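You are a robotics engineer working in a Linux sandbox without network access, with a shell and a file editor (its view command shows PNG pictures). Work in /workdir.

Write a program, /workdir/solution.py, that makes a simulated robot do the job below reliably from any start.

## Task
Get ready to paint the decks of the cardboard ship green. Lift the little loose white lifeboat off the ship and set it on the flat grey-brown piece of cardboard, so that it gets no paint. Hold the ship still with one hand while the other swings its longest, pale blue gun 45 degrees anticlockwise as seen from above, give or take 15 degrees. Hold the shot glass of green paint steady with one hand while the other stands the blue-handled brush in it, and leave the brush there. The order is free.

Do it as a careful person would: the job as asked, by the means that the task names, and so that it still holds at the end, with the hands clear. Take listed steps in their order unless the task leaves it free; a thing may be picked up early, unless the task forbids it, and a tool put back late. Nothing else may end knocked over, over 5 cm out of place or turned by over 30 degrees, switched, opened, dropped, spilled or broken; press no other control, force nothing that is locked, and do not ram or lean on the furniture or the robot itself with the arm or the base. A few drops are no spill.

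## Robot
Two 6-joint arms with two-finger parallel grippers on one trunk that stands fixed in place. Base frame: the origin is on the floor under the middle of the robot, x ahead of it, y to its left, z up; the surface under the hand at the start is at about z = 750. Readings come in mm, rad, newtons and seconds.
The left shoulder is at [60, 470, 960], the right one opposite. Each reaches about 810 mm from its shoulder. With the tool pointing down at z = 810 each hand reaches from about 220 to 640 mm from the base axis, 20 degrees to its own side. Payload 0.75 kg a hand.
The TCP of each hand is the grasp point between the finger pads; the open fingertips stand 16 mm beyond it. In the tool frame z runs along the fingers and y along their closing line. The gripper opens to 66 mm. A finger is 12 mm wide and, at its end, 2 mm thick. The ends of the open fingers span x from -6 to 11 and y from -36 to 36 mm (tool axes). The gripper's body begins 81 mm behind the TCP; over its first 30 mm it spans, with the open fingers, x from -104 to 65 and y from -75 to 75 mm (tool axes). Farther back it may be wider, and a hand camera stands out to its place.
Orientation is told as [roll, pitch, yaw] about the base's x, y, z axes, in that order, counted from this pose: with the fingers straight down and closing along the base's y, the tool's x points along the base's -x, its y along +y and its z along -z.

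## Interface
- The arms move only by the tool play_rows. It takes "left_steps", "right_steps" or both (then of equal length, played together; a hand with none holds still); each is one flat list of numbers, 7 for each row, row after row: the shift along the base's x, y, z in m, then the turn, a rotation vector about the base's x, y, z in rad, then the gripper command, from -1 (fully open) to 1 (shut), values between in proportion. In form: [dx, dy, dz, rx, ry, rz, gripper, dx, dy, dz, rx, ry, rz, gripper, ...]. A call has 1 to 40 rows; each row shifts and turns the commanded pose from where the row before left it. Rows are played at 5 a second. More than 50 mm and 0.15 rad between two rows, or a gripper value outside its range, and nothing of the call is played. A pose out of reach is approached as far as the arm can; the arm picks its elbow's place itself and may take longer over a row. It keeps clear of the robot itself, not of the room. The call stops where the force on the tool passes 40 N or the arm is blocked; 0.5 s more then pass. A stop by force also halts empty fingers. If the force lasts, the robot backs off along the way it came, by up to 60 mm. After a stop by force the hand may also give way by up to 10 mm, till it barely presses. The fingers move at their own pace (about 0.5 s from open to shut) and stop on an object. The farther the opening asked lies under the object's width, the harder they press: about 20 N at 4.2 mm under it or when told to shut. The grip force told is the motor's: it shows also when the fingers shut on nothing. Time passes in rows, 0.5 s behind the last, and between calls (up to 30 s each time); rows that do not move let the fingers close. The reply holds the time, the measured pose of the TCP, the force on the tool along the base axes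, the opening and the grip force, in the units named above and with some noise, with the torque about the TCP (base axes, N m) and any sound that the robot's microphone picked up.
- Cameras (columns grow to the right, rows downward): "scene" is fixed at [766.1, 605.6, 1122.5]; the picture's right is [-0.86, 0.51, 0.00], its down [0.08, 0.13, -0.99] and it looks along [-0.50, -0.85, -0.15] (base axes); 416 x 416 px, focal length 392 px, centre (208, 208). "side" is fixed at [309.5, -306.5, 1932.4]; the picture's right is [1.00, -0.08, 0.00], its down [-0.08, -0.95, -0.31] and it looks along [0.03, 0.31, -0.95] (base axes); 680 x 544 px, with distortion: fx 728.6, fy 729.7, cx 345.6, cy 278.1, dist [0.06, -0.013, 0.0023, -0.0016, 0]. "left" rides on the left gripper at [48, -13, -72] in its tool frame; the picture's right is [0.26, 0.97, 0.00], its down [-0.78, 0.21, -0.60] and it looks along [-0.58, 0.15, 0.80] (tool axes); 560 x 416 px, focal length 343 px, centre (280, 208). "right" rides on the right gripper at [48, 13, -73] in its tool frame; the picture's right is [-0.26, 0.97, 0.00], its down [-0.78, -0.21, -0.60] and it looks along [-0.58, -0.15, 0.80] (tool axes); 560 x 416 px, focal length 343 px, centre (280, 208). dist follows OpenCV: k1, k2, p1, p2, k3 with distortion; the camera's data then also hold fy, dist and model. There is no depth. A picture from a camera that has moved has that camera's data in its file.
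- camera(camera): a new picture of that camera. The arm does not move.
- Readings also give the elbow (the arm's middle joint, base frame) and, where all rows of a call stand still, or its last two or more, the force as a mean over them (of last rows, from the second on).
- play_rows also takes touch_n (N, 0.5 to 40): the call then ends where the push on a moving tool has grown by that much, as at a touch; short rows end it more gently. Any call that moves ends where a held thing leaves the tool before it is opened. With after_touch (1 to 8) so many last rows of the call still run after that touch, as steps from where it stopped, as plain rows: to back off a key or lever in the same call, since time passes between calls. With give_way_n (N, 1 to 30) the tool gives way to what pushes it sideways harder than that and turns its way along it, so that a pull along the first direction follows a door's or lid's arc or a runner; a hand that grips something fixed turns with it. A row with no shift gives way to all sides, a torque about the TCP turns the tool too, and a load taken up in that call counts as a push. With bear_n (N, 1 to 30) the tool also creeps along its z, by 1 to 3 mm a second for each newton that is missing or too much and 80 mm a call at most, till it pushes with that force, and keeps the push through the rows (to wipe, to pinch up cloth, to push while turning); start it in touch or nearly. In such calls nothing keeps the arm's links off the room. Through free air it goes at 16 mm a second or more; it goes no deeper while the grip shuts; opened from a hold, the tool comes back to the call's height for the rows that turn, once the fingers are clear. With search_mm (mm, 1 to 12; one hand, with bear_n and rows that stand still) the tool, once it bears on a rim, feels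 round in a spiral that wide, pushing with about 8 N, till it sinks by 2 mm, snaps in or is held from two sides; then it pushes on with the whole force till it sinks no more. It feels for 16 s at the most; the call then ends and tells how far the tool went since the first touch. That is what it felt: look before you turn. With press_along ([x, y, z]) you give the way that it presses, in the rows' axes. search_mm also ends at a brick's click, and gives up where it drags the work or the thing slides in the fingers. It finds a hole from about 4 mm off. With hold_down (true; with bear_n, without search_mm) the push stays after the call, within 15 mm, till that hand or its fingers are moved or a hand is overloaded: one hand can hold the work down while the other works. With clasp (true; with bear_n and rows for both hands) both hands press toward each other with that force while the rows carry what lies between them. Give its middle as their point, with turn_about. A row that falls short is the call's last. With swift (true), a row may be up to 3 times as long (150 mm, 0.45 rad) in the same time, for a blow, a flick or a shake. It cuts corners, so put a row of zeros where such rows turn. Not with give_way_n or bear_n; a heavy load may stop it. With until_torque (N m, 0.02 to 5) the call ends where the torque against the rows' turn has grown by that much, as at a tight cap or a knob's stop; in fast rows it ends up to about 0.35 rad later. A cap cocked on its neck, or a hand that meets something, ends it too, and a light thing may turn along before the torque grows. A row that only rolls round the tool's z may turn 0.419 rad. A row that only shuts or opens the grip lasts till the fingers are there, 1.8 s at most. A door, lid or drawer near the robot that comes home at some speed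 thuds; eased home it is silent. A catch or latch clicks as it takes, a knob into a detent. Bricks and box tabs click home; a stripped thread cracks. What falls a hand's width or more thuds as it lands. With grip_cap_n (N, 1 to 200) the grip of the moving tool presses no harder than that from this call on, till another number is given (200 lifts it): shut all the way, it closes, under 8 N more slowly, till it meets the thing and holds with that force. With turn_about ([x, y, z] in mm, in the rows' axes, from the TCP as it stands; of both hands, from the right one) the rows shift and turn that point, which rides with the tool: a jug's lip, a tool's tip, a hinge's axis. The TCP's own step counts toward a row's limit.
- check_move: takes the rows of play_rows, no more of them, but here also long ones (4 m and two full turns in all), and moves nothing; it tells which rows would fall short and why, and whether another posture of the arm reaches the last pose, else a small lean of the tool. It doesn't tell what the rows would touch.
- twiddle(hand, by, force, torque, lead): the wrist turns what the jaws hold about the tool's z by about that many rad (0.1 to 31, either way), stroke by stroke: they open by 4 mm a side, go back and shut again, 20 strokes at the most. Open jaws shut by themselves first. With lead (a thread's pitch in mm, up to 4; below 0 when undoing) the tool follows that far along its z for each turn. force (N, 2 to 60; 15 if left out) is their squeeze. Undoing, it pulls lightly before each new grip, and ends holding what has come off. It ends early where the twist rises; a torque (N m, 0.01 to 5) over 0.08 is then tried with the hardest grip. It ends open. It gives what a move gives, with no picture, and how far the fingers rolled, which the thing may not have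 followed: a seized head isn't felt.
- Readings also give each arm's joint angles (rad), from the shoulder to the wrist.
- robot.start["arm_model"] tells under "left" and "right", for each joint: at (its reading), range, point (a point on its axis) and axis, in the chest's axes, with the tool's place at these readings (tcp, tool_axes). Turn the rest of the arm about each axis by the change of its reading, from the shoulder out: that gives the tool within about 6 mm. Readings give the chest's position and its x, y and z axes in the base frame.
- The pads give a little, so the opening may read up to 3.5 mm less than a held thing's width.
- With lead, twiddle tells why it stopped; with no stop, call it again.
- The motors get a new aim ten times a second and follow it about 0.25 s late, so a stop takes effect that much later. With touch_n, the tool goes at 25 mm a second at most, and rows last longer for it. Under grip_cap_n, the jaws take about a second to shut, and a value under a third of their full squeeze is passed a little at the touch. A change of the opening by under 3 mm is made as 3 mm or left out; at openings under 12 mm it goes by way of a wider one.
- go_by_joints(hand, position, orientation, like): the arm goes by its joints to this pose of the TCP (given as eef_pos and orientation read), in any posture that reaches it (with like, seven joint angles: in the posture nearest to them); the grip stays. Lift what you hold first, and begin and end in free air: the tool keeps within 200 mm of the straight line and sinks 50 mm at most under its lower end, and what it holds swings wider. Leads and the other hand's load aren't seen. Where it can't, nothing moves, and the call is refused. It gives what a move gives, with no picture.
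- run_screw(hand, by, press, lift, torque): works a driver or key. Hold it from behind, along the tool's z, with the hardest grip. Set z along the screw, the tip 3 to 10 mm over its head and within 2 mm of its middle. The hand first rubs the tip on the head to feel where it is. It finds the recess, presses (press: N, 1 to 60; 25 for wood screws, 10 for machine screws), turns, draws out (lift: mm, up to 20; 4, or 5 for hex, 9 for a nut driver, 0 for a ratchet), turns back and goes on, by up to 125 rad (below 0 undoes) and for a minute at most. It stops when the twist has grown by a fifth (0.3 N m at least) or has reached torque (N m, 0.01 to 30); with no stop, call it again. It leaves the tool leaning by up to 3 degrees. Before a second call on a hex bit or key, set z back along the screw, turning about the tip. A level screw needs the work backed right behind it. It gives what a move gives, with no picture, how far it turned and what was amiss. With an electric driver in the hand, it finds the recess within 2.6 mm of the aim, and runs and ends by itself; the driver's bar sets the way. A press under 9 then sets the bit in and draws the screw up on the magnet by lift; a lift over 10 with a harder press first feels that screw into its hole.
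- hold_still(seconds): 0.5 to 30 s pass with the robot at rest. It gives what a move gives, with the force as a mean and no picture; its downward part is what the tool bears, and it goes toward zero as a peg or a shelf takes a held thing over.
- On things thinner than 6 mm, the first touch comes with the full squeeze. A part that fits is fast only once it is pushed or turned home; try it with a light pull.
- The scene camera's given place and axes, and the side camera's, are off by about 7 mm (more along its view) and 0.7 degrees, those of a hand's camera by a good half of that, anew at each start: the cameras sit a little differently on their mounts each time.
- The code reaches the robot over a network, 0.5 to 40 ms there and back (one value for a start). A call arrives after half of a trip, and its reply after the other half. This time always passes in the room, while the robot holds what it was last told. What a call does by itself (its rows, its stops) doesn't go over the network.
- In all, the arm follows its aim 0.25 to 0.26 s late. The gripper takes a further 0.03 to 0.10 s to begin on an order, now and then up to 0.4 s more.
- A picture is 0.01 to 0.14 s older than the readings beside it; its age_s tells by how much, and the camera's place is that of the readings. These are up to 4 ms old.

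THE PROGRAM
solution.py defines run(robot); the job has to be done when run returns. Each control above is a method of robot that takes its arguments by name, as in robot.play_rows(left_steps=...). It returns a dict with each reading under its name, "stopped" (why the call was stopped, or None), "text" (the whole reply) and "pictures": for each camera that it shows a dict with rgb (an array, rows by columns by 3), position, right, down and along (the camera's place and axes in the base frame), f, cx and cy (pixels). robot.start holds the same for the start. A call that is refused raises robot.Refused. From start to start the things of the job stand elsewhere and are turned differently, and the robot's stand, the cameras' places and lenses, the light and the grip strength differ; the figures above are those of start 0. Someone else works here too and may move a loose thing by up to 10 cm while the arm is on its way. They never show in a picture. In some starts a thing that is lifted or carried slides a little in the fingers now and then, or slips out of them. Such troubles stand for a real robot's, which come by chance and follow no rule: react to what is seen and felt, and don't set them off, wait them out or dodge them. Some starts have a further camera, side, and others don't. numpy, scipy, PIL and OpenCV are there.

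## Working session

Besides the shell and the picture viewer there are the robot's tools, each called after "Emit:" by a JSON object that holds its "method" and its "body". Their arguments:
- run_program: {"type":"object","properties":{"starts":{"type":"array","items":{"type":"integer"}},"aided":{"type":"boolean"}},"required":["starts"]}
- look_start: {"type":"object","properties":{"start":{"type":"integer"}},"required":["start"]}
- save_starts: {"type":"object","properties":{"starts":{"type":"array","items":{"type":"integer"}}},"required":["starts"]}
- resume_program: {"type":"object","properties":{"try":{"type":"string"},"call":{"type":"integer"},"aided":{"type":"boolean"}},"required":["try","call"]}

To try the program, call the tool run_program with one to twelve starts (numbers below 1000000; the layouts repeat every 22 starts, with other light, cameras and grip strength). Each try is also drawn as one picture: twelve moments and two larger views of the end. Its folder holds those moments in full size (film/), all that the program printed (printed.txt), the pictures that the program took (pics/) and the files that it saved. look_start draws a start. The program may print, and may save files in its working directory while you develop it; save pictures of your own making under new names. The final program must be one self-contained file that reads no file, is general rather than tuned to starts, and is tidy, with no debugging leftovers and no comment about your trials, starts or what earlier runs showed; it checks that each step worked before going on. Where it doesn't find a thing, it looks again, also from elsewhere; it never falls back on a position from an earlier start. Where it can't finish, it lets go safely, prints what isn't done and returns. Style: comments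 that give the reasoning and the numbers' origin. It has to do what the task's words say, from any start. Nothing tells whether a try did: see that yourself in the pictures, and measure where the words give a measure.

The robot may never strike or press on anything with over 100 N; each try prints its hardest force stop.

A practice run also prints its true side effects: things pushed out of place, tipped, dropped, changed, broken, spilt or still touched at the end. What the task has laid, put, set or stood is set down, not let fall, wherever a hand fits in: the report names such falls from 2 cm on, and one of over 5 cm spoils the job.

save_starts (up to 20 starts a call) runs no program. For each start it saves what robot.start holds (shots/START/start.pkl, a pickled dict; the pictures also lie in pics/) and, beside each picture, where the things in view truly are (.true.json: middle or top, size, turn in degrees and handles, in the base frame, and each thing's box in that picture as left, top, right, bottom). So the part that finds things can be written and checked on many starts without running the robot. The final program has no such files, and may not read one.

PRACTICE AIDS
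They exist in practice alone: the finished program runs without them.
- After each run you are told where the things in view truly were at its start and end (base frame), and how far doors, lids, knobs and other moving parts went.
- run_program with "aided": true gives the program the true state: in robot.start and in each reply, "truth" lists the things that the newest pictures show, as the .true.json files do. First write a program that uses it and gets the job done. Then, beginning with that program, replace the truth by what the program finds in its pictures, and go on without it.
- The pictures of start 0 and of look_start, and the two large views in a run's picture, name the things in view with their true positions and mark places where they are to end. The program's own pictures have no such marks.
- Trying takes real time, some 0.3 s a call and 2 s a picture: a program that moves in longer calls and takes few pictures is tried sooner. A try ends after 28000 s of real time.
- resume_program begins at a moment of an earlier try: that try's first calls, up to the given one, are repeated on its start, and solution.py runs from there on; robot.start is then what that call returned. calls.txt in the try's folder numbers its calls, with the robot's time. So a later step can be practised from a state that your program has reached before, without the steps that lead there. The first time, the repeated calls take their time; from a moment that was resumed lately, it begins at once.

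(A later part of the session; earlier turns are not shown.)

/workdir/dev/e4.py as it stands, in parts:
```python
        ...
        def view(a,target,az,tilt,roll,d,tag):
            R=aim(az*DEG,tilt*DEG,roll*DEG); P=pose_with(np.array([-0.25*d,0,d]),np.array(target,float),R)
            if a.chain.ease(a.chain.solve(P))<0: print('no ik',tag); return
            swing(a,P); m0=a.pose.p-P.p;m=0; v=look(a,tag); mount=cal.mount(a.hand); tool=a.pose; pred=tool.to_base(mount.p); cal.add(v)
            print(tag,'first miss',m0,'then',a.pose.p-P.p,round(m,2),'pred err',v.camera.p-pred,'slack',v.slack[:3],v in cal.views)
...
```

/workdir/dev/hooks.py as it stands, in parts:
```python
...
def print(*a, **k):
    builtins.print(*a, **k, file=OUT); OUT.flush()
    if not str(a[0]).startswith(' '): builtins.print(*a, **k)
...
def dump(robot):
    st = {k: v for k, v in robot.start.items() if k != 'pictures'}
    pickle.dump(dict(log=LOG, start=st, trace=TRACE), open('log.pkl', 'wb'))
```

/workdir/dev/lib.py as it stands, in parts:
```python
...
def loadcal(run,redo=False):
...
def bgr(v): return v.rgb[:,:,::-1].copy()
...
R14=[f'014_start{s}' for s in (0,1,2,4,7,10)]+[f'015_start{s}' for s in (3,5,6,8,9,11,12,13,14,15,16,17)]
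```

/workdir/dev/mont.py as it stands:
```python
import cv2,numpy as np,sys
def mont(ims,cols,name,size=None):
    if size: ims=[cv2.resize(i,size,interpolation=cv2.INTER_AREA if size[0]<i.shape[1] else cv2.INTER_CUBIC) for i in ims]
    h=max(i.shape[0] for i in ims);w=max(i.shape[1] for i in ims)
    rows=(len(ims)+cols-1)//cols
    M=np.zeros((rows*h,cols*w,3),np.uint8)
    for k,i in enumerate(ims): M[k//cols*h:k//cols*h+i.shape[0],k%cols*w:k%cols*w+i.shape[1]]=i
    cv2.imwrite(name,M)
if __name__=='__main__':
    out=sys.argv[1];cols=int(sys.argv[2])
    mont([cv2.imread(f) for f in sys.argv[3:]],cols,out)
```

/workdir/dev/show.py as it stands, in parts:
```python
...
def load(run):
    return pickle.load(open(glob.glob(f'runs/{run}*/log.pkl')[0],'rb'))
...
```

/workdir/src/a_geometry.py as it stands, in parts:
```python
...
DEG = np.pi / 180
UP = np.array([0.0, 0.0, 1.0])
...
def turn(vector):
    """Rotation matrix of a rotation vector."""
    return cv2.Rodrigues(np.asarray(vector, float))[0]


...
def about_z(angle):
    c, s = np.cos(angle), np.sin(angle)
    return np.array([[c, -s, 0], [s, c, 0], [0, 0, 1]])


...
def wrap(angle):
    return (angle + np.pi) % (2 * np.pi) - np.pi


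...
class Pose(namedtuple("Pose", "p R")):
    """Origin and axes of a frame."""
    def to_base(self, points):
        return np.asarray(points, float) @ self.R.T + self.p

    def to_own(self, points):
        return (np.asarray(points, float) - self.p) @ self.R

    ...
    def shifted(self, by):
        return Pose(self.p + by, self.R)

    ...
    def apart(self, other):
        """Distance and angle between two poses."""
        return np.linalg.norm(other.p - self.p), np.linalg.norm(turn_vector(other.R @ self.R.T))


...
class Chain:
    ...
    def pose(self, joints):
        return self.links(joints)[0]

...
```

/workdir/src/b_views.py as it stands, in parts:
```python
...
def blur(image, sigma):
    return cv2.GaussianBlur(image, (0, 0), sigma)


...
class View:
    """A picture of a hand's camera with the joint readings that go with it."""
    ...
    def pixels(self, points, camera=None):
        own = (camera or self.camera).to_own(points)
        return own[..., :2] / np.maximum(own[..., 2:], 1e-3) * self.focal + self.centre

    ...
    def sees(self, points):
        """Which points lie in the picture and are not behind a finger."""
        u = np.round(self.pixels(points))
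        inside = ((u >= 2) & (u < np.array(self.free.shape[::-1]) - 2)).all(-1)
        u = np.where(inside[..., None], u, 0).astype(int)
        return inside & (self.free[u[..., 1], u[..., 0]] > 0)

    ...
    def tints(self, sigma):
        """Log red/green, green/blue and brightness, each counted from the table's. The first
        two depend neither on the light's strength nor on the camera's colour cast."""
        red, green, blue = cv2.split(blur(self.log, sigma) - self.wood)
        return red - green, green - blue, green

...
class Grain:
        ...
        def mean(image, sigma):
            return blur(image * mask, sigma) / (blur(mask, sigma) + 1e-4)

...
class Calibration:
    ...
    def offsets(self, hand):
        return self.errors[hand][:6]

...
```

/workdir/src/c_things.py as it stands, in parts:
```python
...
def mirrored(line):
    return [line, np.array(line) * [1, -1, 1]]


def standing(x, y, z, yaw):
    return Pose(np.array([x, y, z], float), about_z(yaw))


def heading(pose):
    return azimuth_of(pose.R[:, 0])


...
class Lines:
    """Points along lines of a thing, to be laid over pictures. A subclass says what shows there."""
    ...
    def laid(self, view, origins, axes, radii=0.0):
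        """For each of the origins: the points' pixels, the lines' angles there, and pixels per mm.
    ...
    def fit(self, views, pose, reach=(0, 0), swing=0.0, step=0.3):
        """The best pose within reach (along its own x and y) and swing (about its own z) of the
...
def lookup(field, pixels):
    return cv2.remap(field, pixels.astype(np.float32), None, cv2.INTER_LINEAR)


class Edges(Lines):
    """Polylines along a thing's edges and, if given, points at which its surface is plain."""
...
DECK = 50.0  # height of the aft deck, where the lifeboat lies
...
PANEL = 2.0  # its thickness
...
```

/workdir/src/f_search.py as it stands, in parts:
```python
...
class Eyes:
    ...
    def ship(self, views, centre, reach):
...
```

```bash
cd /workdir/dev; cat > t20.py <<'E'
from lib import *
for r in R14:
    cal,V,D=loadcal(r); T=D['trace']
    H=[k for k,t in enumerate(T) if t['hand']=='left' and 36<t['gap']<42]
    a=H[0]; ch=cal.chains['left']; o=cal.offsets('left')
    prev=[t for t in T[:a] if t['hand']=='left'][-4]
    e=H[-1]
    g=[t['truth']['shot glass of paint']['centre'] for t in (T[a-1],T[a],T[e]) if 'shot glass of paint' in t['truth']]
    print(r[4:].ljust(8),'go',np.sign(T[a]['reading']-prev['reading']).astype(int),'sag',np.degrees(T[a]['sag']).round(1),'drift',np.degrees(T[e]['reading']-T[a]['reading']).round(1),round(T[e]['t']-T[a]['t']),(ch.pose(T[e]['reading']+o).p-ch.pose(T[a]['reading']+o).p).round(),np.diff(g,axis=0).ravel())
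print()
for r in R14:
    cal,V,D=loadcal(r); T=D['trace']
    H=[k for k,t in enumerate(T) if t['hand']=='right' and 21<t['gap']<24]
    a=H[-1]; e=[k for k,t in enumerate(T) if k>a and t['hand']=='right'][0]; ch=cal.chains['right']; o=cal.offsets('right')
    S=[t['truth']['cardboard ship'] for t in T[a-1:e+1] if 'cardboard ship' in t['truth']]
    print(r[4:].ljust(8),'sag',np.degrees(T[a]['sag']).round(1),'drift',np.degrees(T[e]['reading']-T[a]['reading']).round(1),round(T[e]['t']-T[a]['t']),(ch.pose(T[e]['reading']+o).p-ch.pose(T[a]['reading']+o).p).round(),np.ptp([s['centre'] for s in S],axis=0),max(s['tilt'] for s in S))
E
python t20.py
```

```text
start0   go [-1  1 -1  1  1 -1] sag [ 0.5 -0.4 -1.   1.2 -1.  -0.6] drift [-0.1  0.4 -0.4  0.2  0.4 -0.1] 54 [ 2. -0. -0.] [-2.  0.  0.  2.  0.  0.]
start1   go [-1  1 -1  1  1 -1] sag [ 0.5 -0.3 -0.7  1.9 -1.  -1.9] drift [ 0.   0.1 -0.2  0.   0.   0. ] 53 [ 1. -1.  0.] [ 0.  0.  0.  1. -1.  0.]
start2   go [-1  1 -1  1  1 -1] sag [ 0.4 -0.8 -0.1  1.7 -0.9 -1.6] drift [-0.1  0.2 -0.3 -0.   0.2  0.1] 49 [ 2. -0.  0.] [-1.  0.  0.  1.  0.  0.]
start4   go [-1  1 -1  1  1 -1] sag [ 0.3 -0.7 -0.4  1.5 -0.4 -1.1] drift [-0.2  0.3 -0.2 -0.2  0.3  0.1] 50 [ 1.  0. -1.] [ 2.  0.  1.  0. -1. -1.]
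start7   go [-1  1 -1  1  1 -1] sag [ 0.3 -0.7  0.   1.8 -1.2 -1.7] drift [ 0.   0.2 -0.3 -0.1  0.   0.1] 54 [ 0. -1. -0.] [ 1.  0.  0.  0. -1.  0.]
start10  go [-1  1 -1  1  1 -1] sag [ 0.2 -0.5 -0.1  1.6 -1.2 -1.7] drift [-0.1  0.1  0.   0.2  0.1 -0.3] 55 [ 1.  1. -0.] [-1.  0.  0.  1.  1.  0.]
start3   go [-1  1 -1  1  1 -1] sag [-0.2  1.2 -1.5 -0.9  0.5 -0.4] drift [ 0.  -0.3 -0.   0.  -0.  -0.1] 56 [ 1. -1.  3.] [ 2.  0.  0.  1. -1.  3.]
start5   go [-1  1 -1  1  1 -1] sag [ 0.2 -0.2 -0.4  1.8 -1.  -1.6] drift [-0.1  0.1 -0.1  0.2  0.1 -0.2] 54 [ 1. -0.  0.] [ 2. -1.  0.  1.  0.  0.]
start6   go [-1  1 -1  1  1 -1] sag [ 0.2 -0.6 -0.1  1.3 -0.9 -1.3] drift [-0.1  0.2 -0.3  0.   0.1 -0.1] 54 [ 1. -0. -0.] [3. 0. 0. 1. 0. 0.]
start8   go [-1  1 -1  1  1 -1] sag [ 0.3 -0.7 -0.   1.9 -1.  -1.7] drift [-0.  -0.7 -0.3 -0.3 -0.2  0.1] 50 [ 3. -1.  6.] [ 0.  0.  1.  4. -1.  5.]
start9   go [-1  1 -1  1  1 -1] sag [-0.  -0.9  0.3  1.1 -0.9 -1.3] drift [-0.1  0.2 -0.1  0.2  0.2 -0.2] 53 [ 1. -0. -0.] [1. 0. 0. 1. 0. 0.]
start11  go [-1  1 -1  1  1 -1] sag [ 0.5 -0.2 -0.4  2.5 -0.5 -2.2] drift [ 0.   0.2 -0.3  0.1  0.   0. ] 58 [ 1. -1. -0.] [ 2.  0.  0.  1. -1.  0.]
start12  go [-1  1 -1  1  1 -1] sag [ 0.5 -0.6 -0.4  1.5 -1.2 -1.2] drift [ 0.  -0.9 -0.  -0.2 -0.3 -0.2] 56 [ 2. -1.  7.] [3. 0. 1. 3. 0. 6.]
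start13  go [-1  1 -1  1  1 -1] sag [ 0.4 -0.6  0.2  1.8 -0.8 -1.7] drift [-0.1  0.3 -0.3  0.1  0.4 -0. ] 51 [ 0. -1. -0.] [ 0.  0.  0.  0. -1.  0.]
start14  go [-1  1 -1  1  1 -1] sag [ 0.7 -0.  -0.5  2.8 -0.6 -2.2] drift [-0.   0.3 -0.3  0.3  0.2 -0.4] 56 [ 1. -1. -0.] [3. 0. 0. 1. 0. 0.]
start15  go [-1  1 -1  1  1 -1] sag [ 0.5 -0.5 -0.5  1.3 -0.9 -1. ] drift [ 0.   0.1 -0.1  0.5 -0.1 -0.1] 58 [ 1. -1. -0.] [ 2. -1.  0.  1.  0.  0.]
start16  go [-1  1 -1  1  1 -1] sag [ 0.5 -0.7  0.2  2.5 -0.9 -2. ] drift [-0.1  0.3 -0.3  0.1  0.2 -0.1] 55 [ 1. -0. -0.] [ 1.  0.  0.  1. -1.  0.]
start17  go [-1  1 -1  1  1 -1] sag [ 0.1 -1.3  0.5  1.3 -0.7 -1.6] drift [-0.1  0.3 -0.4 -0.   0.   0.1] 54 [ 1. -0. -1.] [1. 0. 0. 1. 0. 0.]

start0   sag [-0.1  0.  -3.3 -1.7  1.2  1.9] drift [ 0.   0.1  0.5  0.2 -0.2 -0.7] 34 [-1. -1. -4.] [1. 1. 0.] 0
start1   sag [ 0.3 -1.4  0.1  0.3 -1.4 -0.5] drift [ 0.   0.4 -0.7 -0.1  0.2  0.2] 34 [ 1.  1. -0.] [1. 1. 0.] 0
start2   sag [ 0.3 -1.3  0.4  0.4 -1.8 -0.7] drift [-0.  -0.1  0.5  0.6 -0.1 -0.9] 34 [-1. -0. -1.] [0. 1. 0.] 0
start4   sag [ 0.5 -0.8 -0.2  1.2 -1.8 -1.1] drift [ 0.1  0.2 -0.2 -0.5 -0.2  0.4] 33 [-0.  0. -2.] [0. 1. 0.] 0
start7   sag [ 0.4 -1.1  0.1  0.9 -1.5 -1.2] drift [ 0.1  0.3 -0.3  0.3 -0.1 -0.2] 34 [ 1.  1. -0.] [1. 2. 0.] 0
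start10  sag [-0.1 -0.7 -1.8 -0.9  0.8  1.3] drift [ 0.   0.2 -0.3 -0.1  0.1  0.2] 33 [-0.  1. -0.] [1. 1. 0.] 0
start3   sag [ 0.5 -0.6 -0.4 -0.1 -1.4  0. ] drift [ 0.   0.   0.2  0.3 -0.2 -0.3] 29 [-0.  0. -1.] [2. 0. 0.] 0
start5   sag [ 0.4 -1.2  0.   0.5 -1.7 -0.7] drift [-0.   0.2 -0.1  0.4  0.  -0.5] 34 [ 0.  0. -1.] [0. 1. 0.] 0
start6   sag [ 0.5 -1.  -0.3  1.  -1.6 -1. ] drift [ 0.1  0.3 -0.4  0.  -0.   0.1] 34 [ 1.  1. -0.] [1. 2. 0.] 0
start8   sag [ 0.3 -1.1 -0.5  0.1 -1.2 -0. ] drift [-0.   0.3 -0.5 -0.3  0.1  0.5] 36 [ 1.  0. -1.] [0. 1. 0.] 0
start9   sag [ 0.4 -1.9  1.2  0.6 -2.1 -1.2] drift [ 0.  -0.6  0.2 -0.2 -0.   0.1] 34 [0. 0. 6.] [0. 0. 6.] 0
start11  sag [ 0.3 -1.2  0.2  1.  -1.5 -1.2] drift [ 0.   0.2 -0.2 -0.2 -0.   0.1] 34 [ 0.  1. -1.] [1. 2. 0.] 0
start12  sag [-0.1 -0.2 -2.4 -1.2  1.3  1.4] drift [ 0.   0.2 -0.2 -0.2  0.   0.3] 35 [ 0.  0. -1.] [0. 1. 0.] 0
start13  sag [ 0.3 -1.4 -0.   0.3 -1.4 -0.4] drift [-0.1  0.3 -0.3 -0.5  0.2  0.5] 78 [ 0. -0. -2.] [1. 1. 0.] 0
start14  sag [ 0.5 -1.2  0.1  1.1 -1.4 -0.9] drift [ 0.1  0.3 -0.5 -0.1  0.1  0.2] 34 [0. 1. 0.] [1. 1. 0.] 0
start15  sag [ 0.5 -1.7  0.4 -0.7 -1.8  0.5] drift [ 0.   0.   0.1  0.4 -0.1 -0.5] 40 [-0.  0. -0.] [0. 1. 0.] 0
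start16  sag [ 0.5 -1.  -0.2  0.6 -1.5 -0.6] drift [ 0.   0.1 -0.2 -0.1 -0.   0.1] 34 [ 0.  1. -0.] [0. 0. 0.] 0
start17  sag [ 0.1  0.2 -0.7 -0.1  1.   0. ] drift [ 0.   0.2 -0.5 -0.4  0.1  0.6] 33 [ 0.  0. -0.] [0. 0. 0.] 0
```

```bash
cd /workdir/dev; cat > crop.py <<'E'
from lib import *
def boat_truth(D,cal,n):
    """true boat pose, carried into the calibrated frame by way of the ship (on deck) or nothing"""
    t=[t for t in D['trace'] if t['n']<=n and 'lifeboat' in t['truth']][-1]['truth']['lifeboat']
    return t
def crop(v,p,half=60,z=4):
    u=v.pixels(p); M=np.array([[-z,0,z*(u[0]+half)],[0,-z,z*(u[1]+half)]],float)
    im=cv2.warpAffine(bgr(v),M,(2*half*z,2*half*z),flags=cv2.INTER_CUBIC)
    g=150/np.percentile(im,80); im=np.clip(im*g,0,255).astype(np.uint8)
    return im,M
if __name__=='__main__':
    ims=[]
    for r,n in [('015_start9',16),('015_start9',18),('014_start0',15),('015_start13',13),('015_start13',12),('015_start17',14),('015_start17',15),('015_start17',16),('015_start17',18)]:
        cal,V,D=loadcal(r); t=boat_truth(D,cal,n); print(t)
        ims.append(crop(V[n],np.array(t['centre']))[0])
    mont(ims,3,'/workdir/view/a.png')
E
python crop.py
```

```text
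{'name': 'lifeboat', 'centre': [221.0, 47.0, 757.0], 'size': [46.0, 16.0, 10.0], 'yaw': -49.0, 'tilt': 0, 'foot_top_z': [752.0, 762.0]}
{'name': 'lifeboat', 'centre': [221.0, 47.0, 757.0], 'size': [46.0, 16.0, 10.0], 'yaw': -49.0, 'tilt': 0, 'foot_top_z': [752.0, 762.0]}
{'name': 'lifeboat', 'centre': [236.0, 42.0, 757.0], 'size': [46.0, 16.0, 10.0], 'yaw': -54.0, 'tilt': 0, 'foot_top_z': [752.0, 762.0]}
{'name': 'lifeboat', 'centre': [516.0, -138.0, 805.0], 'size': [46.0, 16.0, 10.0], 'yaw': -91.0, 'tilt': 2, 'foot_top_z': [799.0, 811.0]}
{'name': 'lifeboat', 'centre': [520.0, -168.0, 806.0], 'size': [46.0, 16.0, 10.0], 'yaw': -90.0, 'tilt': 1, 'foot_top_z': [800.0, 811.0]}
{'name': 'lifeboat', 'centre': [581.0, -89.0, 805.0], 'size': [46.0, 16.0, 10.0], 'yaw': -89.0, 'tilt': 2, 'foot_top_z': [799.0, 811.0]}
{'name': 'lifeboat', 'centre': [590.0, -93.0, 806.0], 'size': [46.0, 16.0, 10.0], 'yaw': -89.0, 'tilt': 72, 'foot_top_z': [796.0, 816.0]}
{'name': 'lifeboat', 'centre': [590.0, -93.0, 806.0], 'size': [46.0, 16.0, 10.0], 'yaw': -89.0, 'tilt': 72, 'foot_top_z': [796.0, 816.0]}
{'name': 'lifeboat', 'centre': [590.0, -93.0, 806.0], 'size': [46.0, 16.0, 10.0], 'yaw': -89.0, 'tilt': 72, 'foot_top_z': [796.0, 816.0]}
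```

View /workdir/view/a.png

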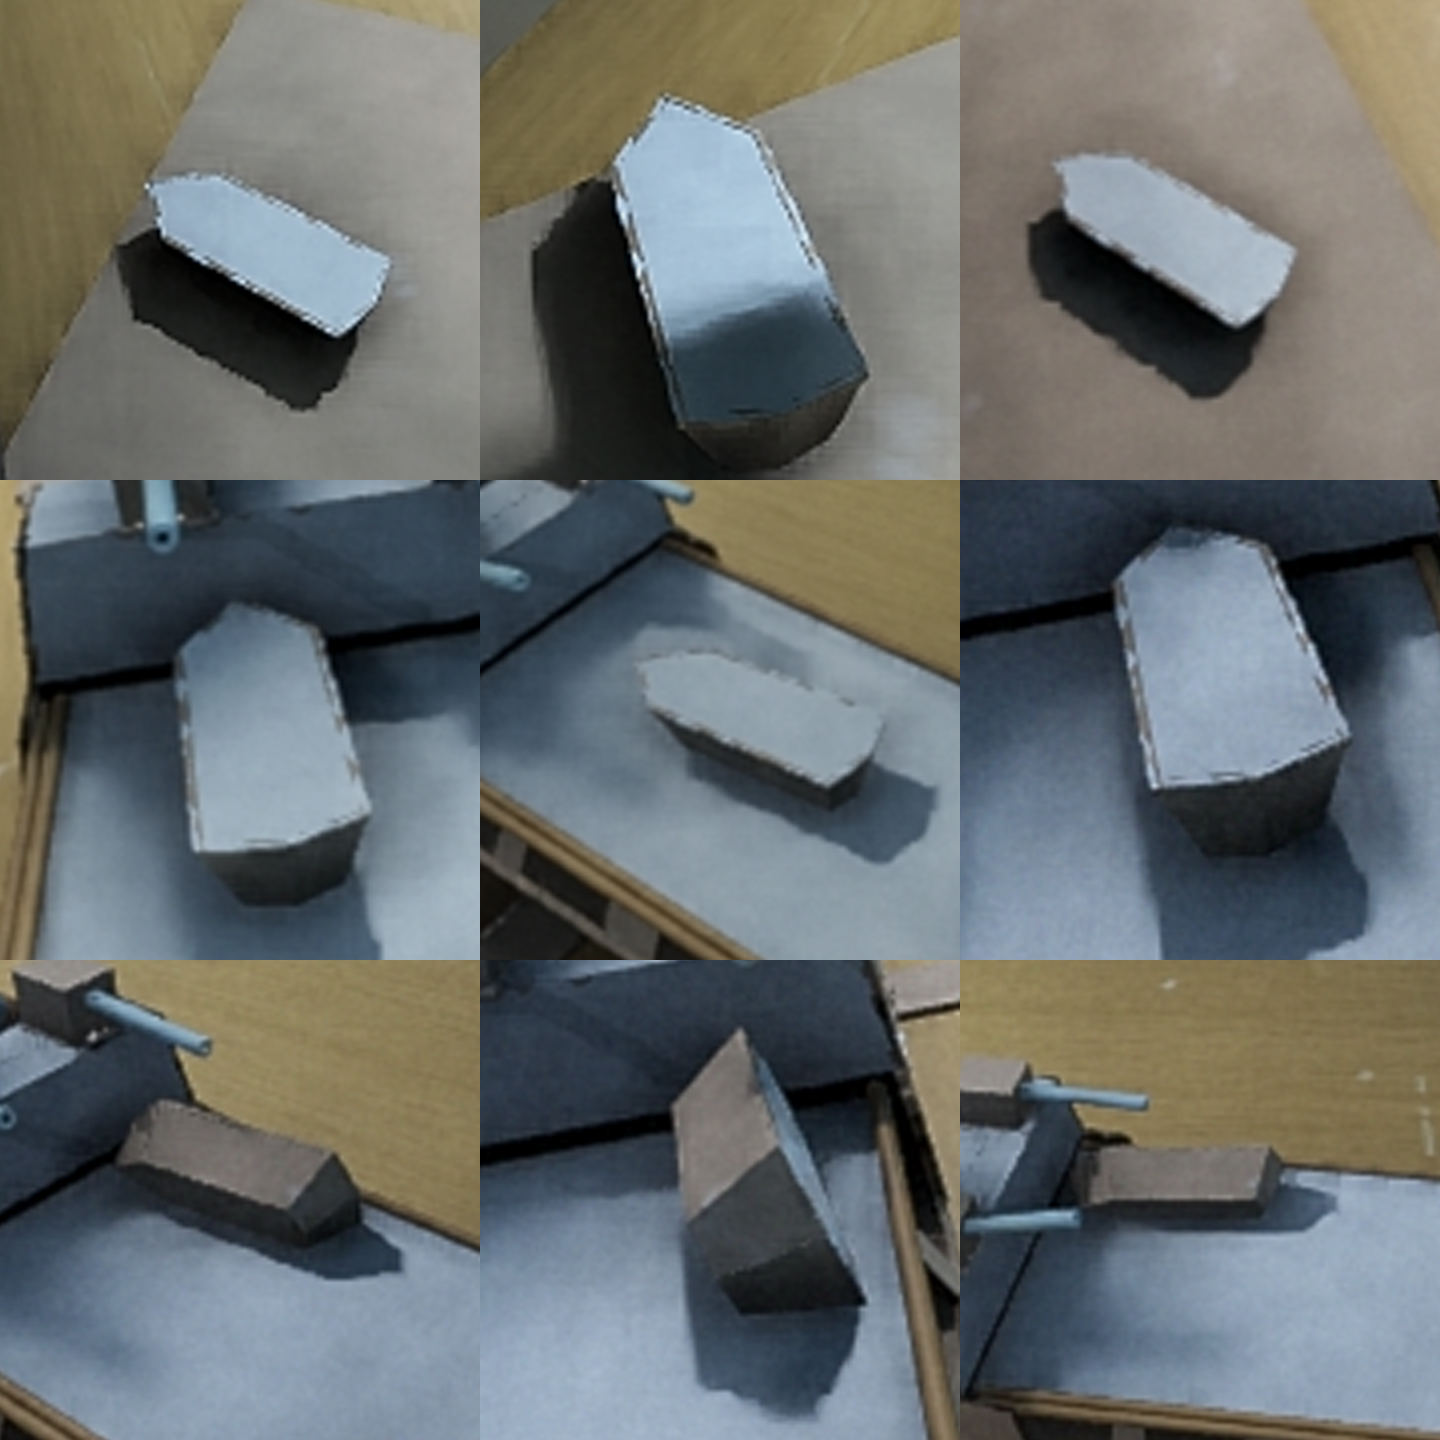

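```bash
cd /workdir/dev; cat > boatset.py <<'E'
from lib import *
from crop import boat_truth
S=[]
for r in R14:
    cal,V,D=loadcal(r); L=D['log']
    # offset between truth and the calibrated frame, from the ship and from the panel
    T0={t['name']:t for t in D['start']['truth']}
    for n,v in enumerate(V):
        if n<12 or v.hand!='right' or v.gap<60: continue
        room={k:Pose(*p) for k,p in L[n]['room'].items()}
        t=boat_truth(D,cal,n); c=np.array(t['centre']); deck=c[2]>790
        ship0=Pose(*L[12]['room']['ship']); panel0=Pose(*L[12]['room']['panel'])
        off=(ship0.p-T0['cardboard ship']['centre'] if deck else panel0.p-T0['cardboard test panel']['centre'])*[1,1,0]
        z=ship0.p[2]+(DECK if deck else PANEL)
        P=standing(*(c+off)[:2],z,(t['yaw']+180)*DEG)
        dk=ship0.to_base([-152,0,DECK])
        vis=v.sees(P.to_base([(-23,0,10),(23,0,10),(0,8,10),(0,-8,10)])).all() and np.linalg.norm(v.camera.p-P.p)<330
        dvis=v.sees(dk) and np.linalg.norm(v.camera.p-dk)<450
        if r=='015_start17' and n>22 or r=='015_start9' and n>31: continue
        if vis or dvis: S.append(dict(r=r,n=n,vis=vis,dvis=dvis,deck=deck,P=tuple(P),tilt=t['tilt'],ship=tuple(ship0),panel=tuple(panel0),e={k:L[n][k] for k in ('hand','pic','joints','gap')},cam=tuple(v.camera),wood=v.wood,free=v.free))
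pickle.dump(S,open('/workdir/dev/boatset.pkl','wb')); print(len(S),sum(s['vis'] and s['deck'] for s in S),sum(s['vis'] and not s['deck'] for s in S),sum(s['dvis'] and not s['deck'] for s in S))
E
python boatset.py
cat > bt.py <<'E'
from lib import *
import time
def loadset(f='/workdir/dev/boatset.pkl'):
    S=pickle.load(open(f,'rb'))
    for s in S:
        e=s['e']; v=View(e['hand'],e['pic'],e['joints'],e['gap']); v.camera=Pose(*s['cam']); v.wood=s['wood']; v.free=s['free']; s['v']=v
        for k in ('P','ship','panel'): s[k]=Pose(*s[k])
        v.cache={}
    return S
_ef=View.edge_field
def ef(self,sigma):
    k=round(sigma*4)/4
    if k not in self.cache: self.cache[k]=_ef(self,k)
    return self.cache[k]
View.edge_field=ef
class Hull(Edges):
    def __init__(self,top,bottom,roll,per=4,slant=1,low=1):
        rolled=turn(np.array([roll,0,0]))
        top,bottom=top@rolled.T,bottom@rolled.T
        both=np.r_[top,bottom]; shift=[0,(both[:,1].max()+both[:,1].min())/2,both[:,2].min()]
        top,bottom=top-shift,bottom-shift
        sides=np.cross(bottom-top,np.roll(top,-1,0)-top); up=rolled[:,2]
        E=[];N=[];W=[]
        for k in range(6):
            E+=[(top[k-1],top[k]),(bottom[k-1],bottom[k]),(top[k],bottom[k])]
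            N+=[(sides[k-1],up),(sides[k-1],-up),(sides[k-1],sides[k])]; W+=[1,low,slant]
        Edges.__init__(self,E,2)
        L=np.bincount(self.owners)[self.owners]
        self.normals=np.array(N)[self.owners]; self.w=np.array(W)[self.owners]*L**-per
    def shown(self,view,field,origins,axes):
        u,angle,_=self.laid(view,origins,axes)
        found=lookup(field,u)
        sight=(view.camera.p-origins[:,0])@axes
        w=self.w*(np.maximum(sight@self.normals[:,0].T,sight@self.normals[:,1].T)>0)
        return len(self.points)*((found[...,0]*np.cos(2*angle)+found[...,1]*np.sin(2*angle))*w).sum(1)/w.sum(1)
def hexagon(bow,sh,st,tip,w,z): return np.array([(bow,0,z),(sh,w,z),(st,w,z),(tip,0,z),(st,-w,z),(sh,-w,z)])
if __name__=='__main__':
    S=[s for s in loadset() if s['vis']]
    x=np.array([23.2,13,-20.5,-22.7,8, 19,11,-17.5,-19,4.75,10])
    def mk(x,roll): return Hull(hexagon(*x[:5],x[10]),hexagon(*x[5:10],0),roll,0)
    for s in S:
        s['roll']=0
        if s['tilt']>50: s['roll']=72*DEG
        s['P'],s['f']=mk(x,s['roll']).fit([s['v']],s['P'],(4,4),8*DEG,.6)
    print(np.array([s['f'] for s in S]))
    def tot(x):
        M={r:mk(x,r) for r in (0,72*DEG)}
        return np.mean([M[s['roll']].fit([s['v']],s['P'],(.3,.3),0,.3)[1] for s in S])
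    best=tot(x)
    for st in (.8,.8,.4,.4):
        for k in range(11):
            for d in (st,-st):
                y=x.copy(); y[k]+=d; f=tot(y)
                if f>best: best,x=f,y; break
        for s in S: s['P'],s['f']=mk(x,s['roll']).fit([s['v']],s['P'],(1,1),2*DEG,.5)
        best=tot(x); print(best,x)
    pickle.dump({(s['r'],s['n']):tuple(s['P']) for s in S},open('boatposes.pkl','wb'))
E
time python bt.py
```

```text
134 53 29 53
[0.58 0.49 0.86 0.73 0.57 0.54 0.69 0.55 0.51 0.69 0.56 0.46 0.84 0.56 0.48 0.83 0.63 0.56 0.72 0.72 0.68 0.63 0.57 0.52 0.88 0.58 0.52 0.69 0.57 0.53 0.87 0.55 0.55 0.63 0.56 0.52 0.83 0.84 0.68
 0.84 0.85 0.7  0.83 0.82 0.6  0.82 0.6  0.58 0.5  0.87 0.52 0.53 0.62 0.62 0.68 0.7  0.71 0.73 0.73 0.7  0.65 0.7  0.58 0.54 0.68 0.6  0.5  0.7  0.56 0.53 0.86 0.58 0.77 0.77 0.74 0.69 0.65 0.61
 0.69 0.67 0.58 0.71]
0.6639764905865686 [ 22.4   13.   -20.5  -22.7    8.    18.2   10.2  -17.5  -19.     4.75  10.  ]
0.6654805251036253 [ 21.6   13.   -20.5  -22.7    8.    18.2   10.2  -17.5  -19.     4.75  10.  ]
0.6668337950057917 [ 21.6   13.   -20.5  -22.3    8.    18.2    9.8  -17.5  -19.     4.75  10.  ]
0.6668337950057917 [ 21.6   13.   -20.5  -22.3    8.    18.2    9.8  -17.5  -19.     4.75  10.  ]
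real	0m8.714s
user	0m8.482s
sys	0m0.228s
```

```bash
cd /workdir/dev; cat > bt2.py <<'E'
from bt import *
S=loadset(); PP=pickle.load(open('boatposes.pkl','rb'))
x=[22.5,13,-20.5,-22.5,8,18.5,10,-17.5,-19,4.75,10]
per,slant,low,step=(float(a) for a in sys.argv[1:5])
M={r:Hull(hexagon(*x[:5],10),hexagon(*x[5:10],0),r*DEG,per,slant,low) for r in (0,72,-72,180)}
rows={'deck':[],'panel':[],'empty':[],'side':[]}
for s in S[::1]:
    v=s['v']; ship=s['ship']; dk=Pose(ship.to_base([-152,0,DECK]),ship.R)
    if s['vis']:
        P=Pose(*PP[s['r'],s['n']]); roll=72 if s['tilt']>50 else 0
        mid,ext=(dk,(34,22)) if s['deck'] else (P.shifted([7,9,0]),(30,22))
        res={r:m.fit([v],mid,ext,np.pi,step) for r,m in M.items()}
        ok=res[roll][0].apart(P)
        rows['side' if roll else 'deck' if s['deck'] else 'panel'].append([M[roll].fit([v],P,(1,1),.03,.5)[1],res[roll][1],ok[0]<3 and ok[1]<.2,max(f for r,(p,f) in res.items() if r!=roll),max([f for r,(p,f) in res.items() if p.apart(P)[0]>12]+[0])])
    elif not s['deck'] and np.linalg.norm(v.camera.p-dk.p)<260:
        rows['empty'].append([m.fit([v],dk,(34,22),np.pi,step)[1] for m in M.values()])
print('variant',sys.argv[1:])
for k,a in rows.items():
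    a=np.array(a,float)
    if k=='empty': print(k,len(a),'max',a.max(0),'med',np.median(a,0))
    else: print(k,len(a),'true min %.2f med %.2f'%(a[:,0].min(),np.median(a[:,0])),'missed',int((1-a[:,2]).sum()),'margin to other roll min %.2f med %.2f'%((a[:,0]-a[:,3]).min(),np.median(a[:,0]-a[:,3])),'far false max %.2f'%a[:,4].max())
E
time (printf '%s\n' "0 1 1 2" "1 1 1 2" "0.5 1 0.5 2" "0.5 0.5 0.25 2" | xargs -P 2 -L 1 python bt2.py)
```

```text
variant ['1', '1', '1', '2']
deck 45 true min 0.47 med 0.62 missed 18 margin to other roll min -0.11 med 0.05 far false max 0.62
panel 29 true min 0.52 med 0.68 missed 9 margin to other roll min -0.03 med 0.17 far false max 0.76
empty 45 max [0.49 0.57 0.56 0.45] med [0.46 0.53 0.44 0.4 ]
side 8 true min 0.53 med 0.61 missed 5 margin to other roll min -0.11 med 0.00 far false max 0.65
variant ['0', '1', '1', '2']
deck 45 true min 0.48 med 0.58 missed 12 margin to other roll min -0.14 med 0.06 far false max 0.63
panel 29 true min 0.62 med 0.73 missed 0 margin to other roll min 0.03 med 0.23 far false max 0.65
empty 45 max [0.58 0.47 0.46 0.37] med [0.33 0.4  0.41 0.34]
side 8 true min 0.61 med 0.69 missed 1 margin to other roll min 0.03 med 0.06 far false max 0.63
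Still running in the background as job /tmp/bash_jobs.1000/5106fca32a94 (pid 4321).
```

```bash
cd /workdir/dev; kill -- -$(cat /tmp/bash_jobs.1000/5106fca32a94/pid); cat > bt3.py <<'E'
from bt import *
from crop import crop
S=[s for s in loadset() if s['vis']]; PP=pickle.load(open('boatposes.pkl','rb'))
ims=[]
for s in S[::3][:24]+[s for s in S if s['tilt']>50][:4]:
    v=s['v']; P=Pose(*PP[s['r'],s['n']]); u=v.pixels(P.p+5*UP); half=int(45*v.focal/np.linalg.norm(v.camera.p-P.p)); z=120/half
    M=np.array([[-z,0,z*(u[0]+half)],[0,-z,z*(u[1]+half)]],float)
    a,b,c=v.tints(1.0); w=np.clip((a+b+1.2)/1.2*255,0,255).astype(np.uint8)
    ims.append(cv2.warpAffine(cv2.applyColorMap(w,cv2.COLORMAP_TURBO),M,(240,240)))
mont(ims,7,'/workdir/view/a.png')
E
python bt3.py
```

```text
(no output)
```

View /workdir/view/a.png

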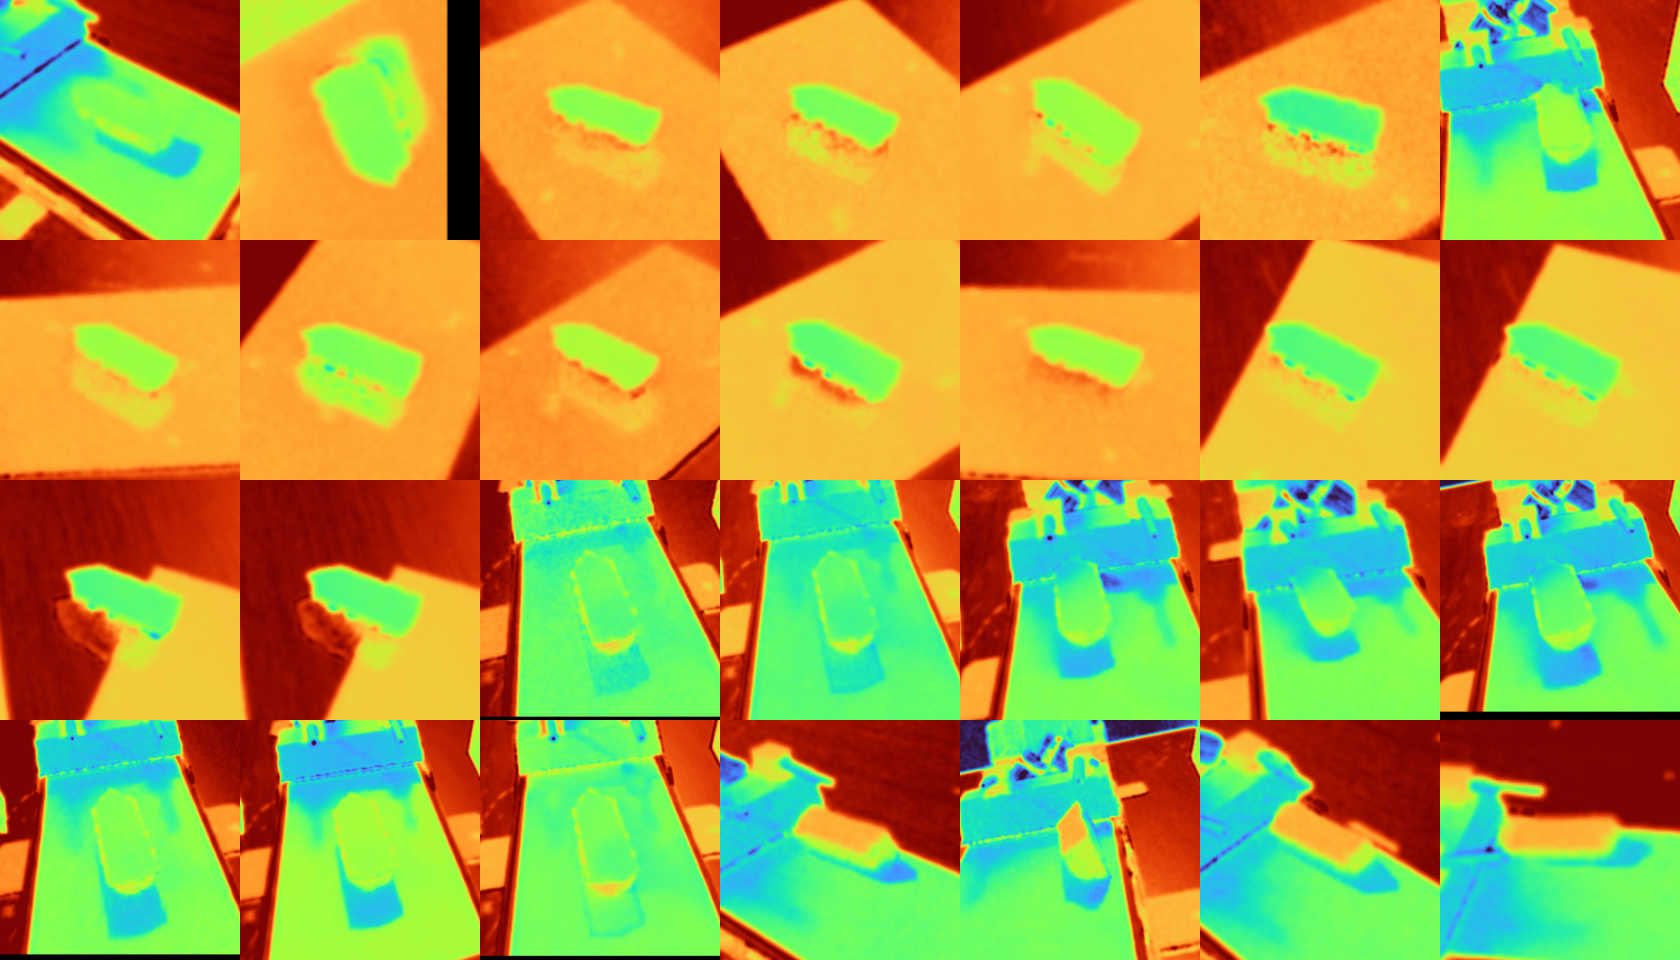

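```bash
cd /workdir/dev; cat > bt4.py <<'E'
from bt import *
def slope_field(self,sigma):
    k=('s',round(sigma*4)/4)
    if k not in self.cache:
        b=blur(self.log[...,2]*(1+KW)-KW*self.log[...,0],0.8)
        dx,dy=(cv2.Sobel(b,-1,j,1-j,scale=1/8) for j in (1,0))
        s=self.free/(dx*dx+dy*dy+EPS**2)
        self.cache[k]=blur(np.dstack([dx*np.sqrt(s),dy*np.sqrt(s),(dx*dx+dy*dy)*s]).astype(np.float32),k[1])
    return self.cache[k]
class Faces(Lines):
    def __init__(self,top,bottom,roll,wtop,wplain):
        rolled=turn(np.array([roll,0,0]))
        top,bottom=top@rolled.T,bottom@rolled.T
        both=np.r_[top,bottom]; shift=[0,(both[:,1].max()+both[:,1].min())/2,both[:,2].min()]
        top,bottom=top-shift,bottom-shift
        sides=np.cross(bottom-top,np.roll(top,-1,0)-top); up=rolled[:,2]
        E=[];N=[];W=[]
        for k in range(6):
            # left face, right face (seen from outside)
            E+=[(top[k-1],top[k]),(bottom[k-1],bottom[k]),(top[k],bottom[k])]
            N+=[(up,sides[k-1]),(sides[k-1],-up),(sides[k],sides[k-1])]; W+=[(wtop,-1),(-1,-1),(-1,-1)]
        Lines.__init__(self,E,3)
        self.normals=np.array(N)[self.owners]; self.tone=np.array(W)[self.owners]
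        self.plain=np.array(list(itertools.product(range(-15,10,4),(-3.5,3.5),[10])))@rolled.T-shift; self.wplain=wplain*(roll==0)
    def field(self,view,step,scale): return slope_field(view,max(0.5,0.4*step*scale))
    def shown(self,view,field,origins,axes):
        u,angle,_=self.laid(view,origins,axes)
        found=lookup(field,u)
        sight=(view.camera.p-origins[:,0])@axes
        w=self.tone[:,0]*(sight@self.normals[:,0].T>0)-self.tone[:,1]*(sight@self.normals[:,1].T>0)
        t=((found[...,0]*np.sin(angle)-found[...,1]*np.cos(angle))*w).sum(1)/np.abs(w).sum(1)
        if self.wplain: t=t-self.wplain*lookup(field,view.pixels(origins+self.plain@axes.T))[...,2].mean(1)
        return len(self.points)*t
if __name__=='__main__':
    S=loadset(); PP=pickle.load(open('boatposes.pkl','rb'))
    x=[22.5,13,-20.5,-22.5,8,18.5,10,-17.5,-19,4.75,10]
    wtop,wplain,KW,EPS,step=(float(a) for a in sys.argv[1:6])
    M={r:Faces(hexagon(*x[:5],10),hexagon(*x[5:10],0),r*DEG,wtop,wplain) for r in (0,)}
    rows={'deck':[],'panel':[],'empty':[]}; t0=time.time()
    for s in S:
        v=s['v']; ship=s['ship']; dk=Pose(ship.to_base([-152,0,DECK]),ship.R); m=M[0]
        if s['vis'] and s['tilt']<50:
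            P=Pose(*PP[s['r'],s['n']])
            mid,ext=(dk,(30,20)) if s['deck'] else (P.shifted([7,9,0]),(20,16))
            res=m.fit([v],mid,ext,np.pi,step); ok=res[0].apart(P)
            rows['deck' if s['deck'] else 'panel'].append([m.fit([v],P,(1,1),.03,.5)[1],res[1],ok[0]<3 and ok[1]<.2,ok[0]<4])
        elif not s['deck'] and np.linalg.norm(v.camera.p-dk.p)<260 and s['n']%2:
            rows['empty'].append([m.fit([v],dk,(30,20),np.pi,step)[1]])
    print('variant',sys.argv[1:],round(time.time()-t0))
    for k,a in rows.items():
        a=np.array(a,float)
        if k=='empty': print('  ',k,len(a),'max',a.max(0),'med',np.median(a,0))
        else: print('  ',k,len(a),'true min %.2f med %.2f'%(a[:,0].min(),np.median(a[:,0])),'missed',int((1-a[:,2]).sum()),int((1-a[:,3]).sum()),a[a[:,3]==0,:2].ravel())
E
time (printf '%s\n' "1 0 0 0.02 2" "0.3 0 0 0.02 2" "1 0.5 0 0.03 2" "1 0 1 0.03 2" | xargs -P 2 -L 1 timeout 250 python bt4.py)
```

```text
variant ['0.3', '0', '0', '0.02', '2'] 31
   deck 45 true min 0.73 med 0.81 missed 19 11 [0.77 0.81 0.79 0.8  0.73 0.82 0.76 0.81 0.75 0.81 0.76 0.78 0.77 0.81 0.78 0.81 0.8  0.79 0.76 0.79 0.78 0.8 ]
   panel 29 true min 0.22 med 0.60 missed 23 11 [0.77 0.77 0.34 0.62 0.8  0.82 0.74 0.79 0.3  0.53 0.3  0.54 0.4  0.54 0.72 0.76 0.63 0.73 0.78 0.83 0.79 0.82]
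   empty 14 max [0.38] med [0.3]
variant ['1', '0', '0', '0.02', '2'] 33
   deck 45 true min 0.69 med 0.77 missed 17 13 [0.75 0.72 0.79 0.73 0.76 0.77 0.77 0.75 0.76 0.75 0.76 0.71 0.8  0.75 0.94 0.86 0.94 0.84 0.95 0.86 0.79 0.72 0.76 0.72 0.79 0.74]
   panel 29 true min 0.47 med 0.68 missed 9 3 [0.55 0.61 0.8  0.79 0.51 0.56]
   empty 14 max [0.34] med [0.31]
variant ['1', '0', '1', '0.03', '2'] 33
   deck 45 true min 0.58 med 0.73 missed 16 14 [0.74 0.7  0.72 0.71 0.74 0.68 0.72 0.69 0.73 0.74 0.73 0.71 0.72 0.71 0.71 0.68 0.93 0.83 0.93 0.83 0.93 0.84 0.75 0.68 0.71 0.68 0.76 0.72]
   panel 29 true min 0.46 med 0.69 missed 12 6 [0.78 0.78 0.57 0.6  0.55 0.57 0.52 0.56 0.49 0.5  0.81 0.81]
   empty 14 max [0.36] med [0.28]
variant ['1', '0.5', '0', '0.03', '2'] 35
   deck 45 true min 0.67 med 0.73 missed 14 10 [0.72 0.71 0.75 0.7  0.72 0.73 0.73 0.71 0.73 0.68 0.77 0.72 0.86 0.75 0.76 0.69 0.72 0.69 0.75 0.7 ]
   panel 29 true min 0.45 med 0.59 missed 4 2 [0.62 0.46 0.47 0.46]
   empty 14 max [0.28] med [0.24]
real	1m9.014s
user	2m5.539s
sys	0m3.316s
```

```bash
cd /workdir/dev; cat > bt5.py <<'E'
from bt4 import *
import bt4
bt4.KW,bt4.EPS=0,0.02
S=loadset(); PP=pickle.load(open('boatposes.pkl','rb'))
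x=[22.5,13,-20.5,-22.5,8,18.5,10,-17.5,-19,4.75,10]
m=Faces(hexagon(*x[:5],10),hexagon(*x[5:10],0),0,1,0)
E=Edges(mirrored([(23,0,10),(13,8,10),(-20.5,8,10),(-22.5,0,10)]),2)
out=[]
for s in S:
    v=s['v']; ship=s['ship']; dk=Pose(ship.to_base([-152,0,DECK]),ship.R)
    if s['vis'] and s['tilt']<50:
        P=Pose(*PP[s['r'],s['n']])
        mid,ext=(dk,(30,20)) if s['deck'] else (P.shifted([7,9,0]),(20,16))
        p,f=m.fit([v],mid,ext,np.pi,2)
        q,g=max((E.fit([v],Pose(p.p,p.R@about_z(a)),(5,4),12*DEG,1) for a in (0,np.pi)),key=lambda r:r[1])
        print(s['r'][4:],s['n'],'D' if s['deck'] else 'P',f'{f:.2f}',P.to_own(p.p)[:2].round(),round(wrap(heading(p)-heading(P))/DEG),f'| {g:.2f}',P.to_own(q.p)[:2].round(),round(wrap(heading(q)-heading(P))/DEG),f'| {m.fit([v],q)[1]:.2f}') if P.apart(q)[0]>1.5 or P.apart(q)[1]>.06 or P.apart(p)[0]>5 else None
        out.append([f,g,m.fit([v],q)[1],s['deck']])
out=np.array(out); print(out[out[:,3]==1].min(0),out[out[:,3]==0].min(0))
E
python bt5.py
```

```text
start2 13 D 0.73 [ 0. -0.] -1 | 0.52 [0. 0.] -5 | 0.36
start3 12 D 0.77 [-4.  1.] 176 | 0.66 [0. 0.] -4 | 0.72
start9 12 D 0.71 [-5. -0.] 178 | 0.60 [ 0. -1.] -2 | 0.71
start9 28 P 0.56 [-5.  2.] 178 | 0.84 [-0.  0.] -3 | 0.44
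start9 29 P 0.73 [-2.  0.] -1 | 0.68 [-2. -0.] 0 | 0.62
start9 31 P 0.71 [-1.  0.] -3 | 0.65 [-2. -0.] 1 | 0.56
start13 15 D 0.86 [-7. -0.] 178 | 0.82 [-0. -0.] 1 | 0.94
start13 16 D 0.84 [-5. -0.] -180 | 0.87 [ 1. -0.] 0 | 0.93
start13 17 D 0.86 [-6. -0.] -180 | 0.84 [ 0. -0.] 0 | 0.94
start16 12 D 0.72 [-6. -0.] 178 | 0.62 [-0.  0.] -1 | 0.71
[0.69 0.5  0.36 1.  ] [0.5  0.65 0.43 0.  ]
```

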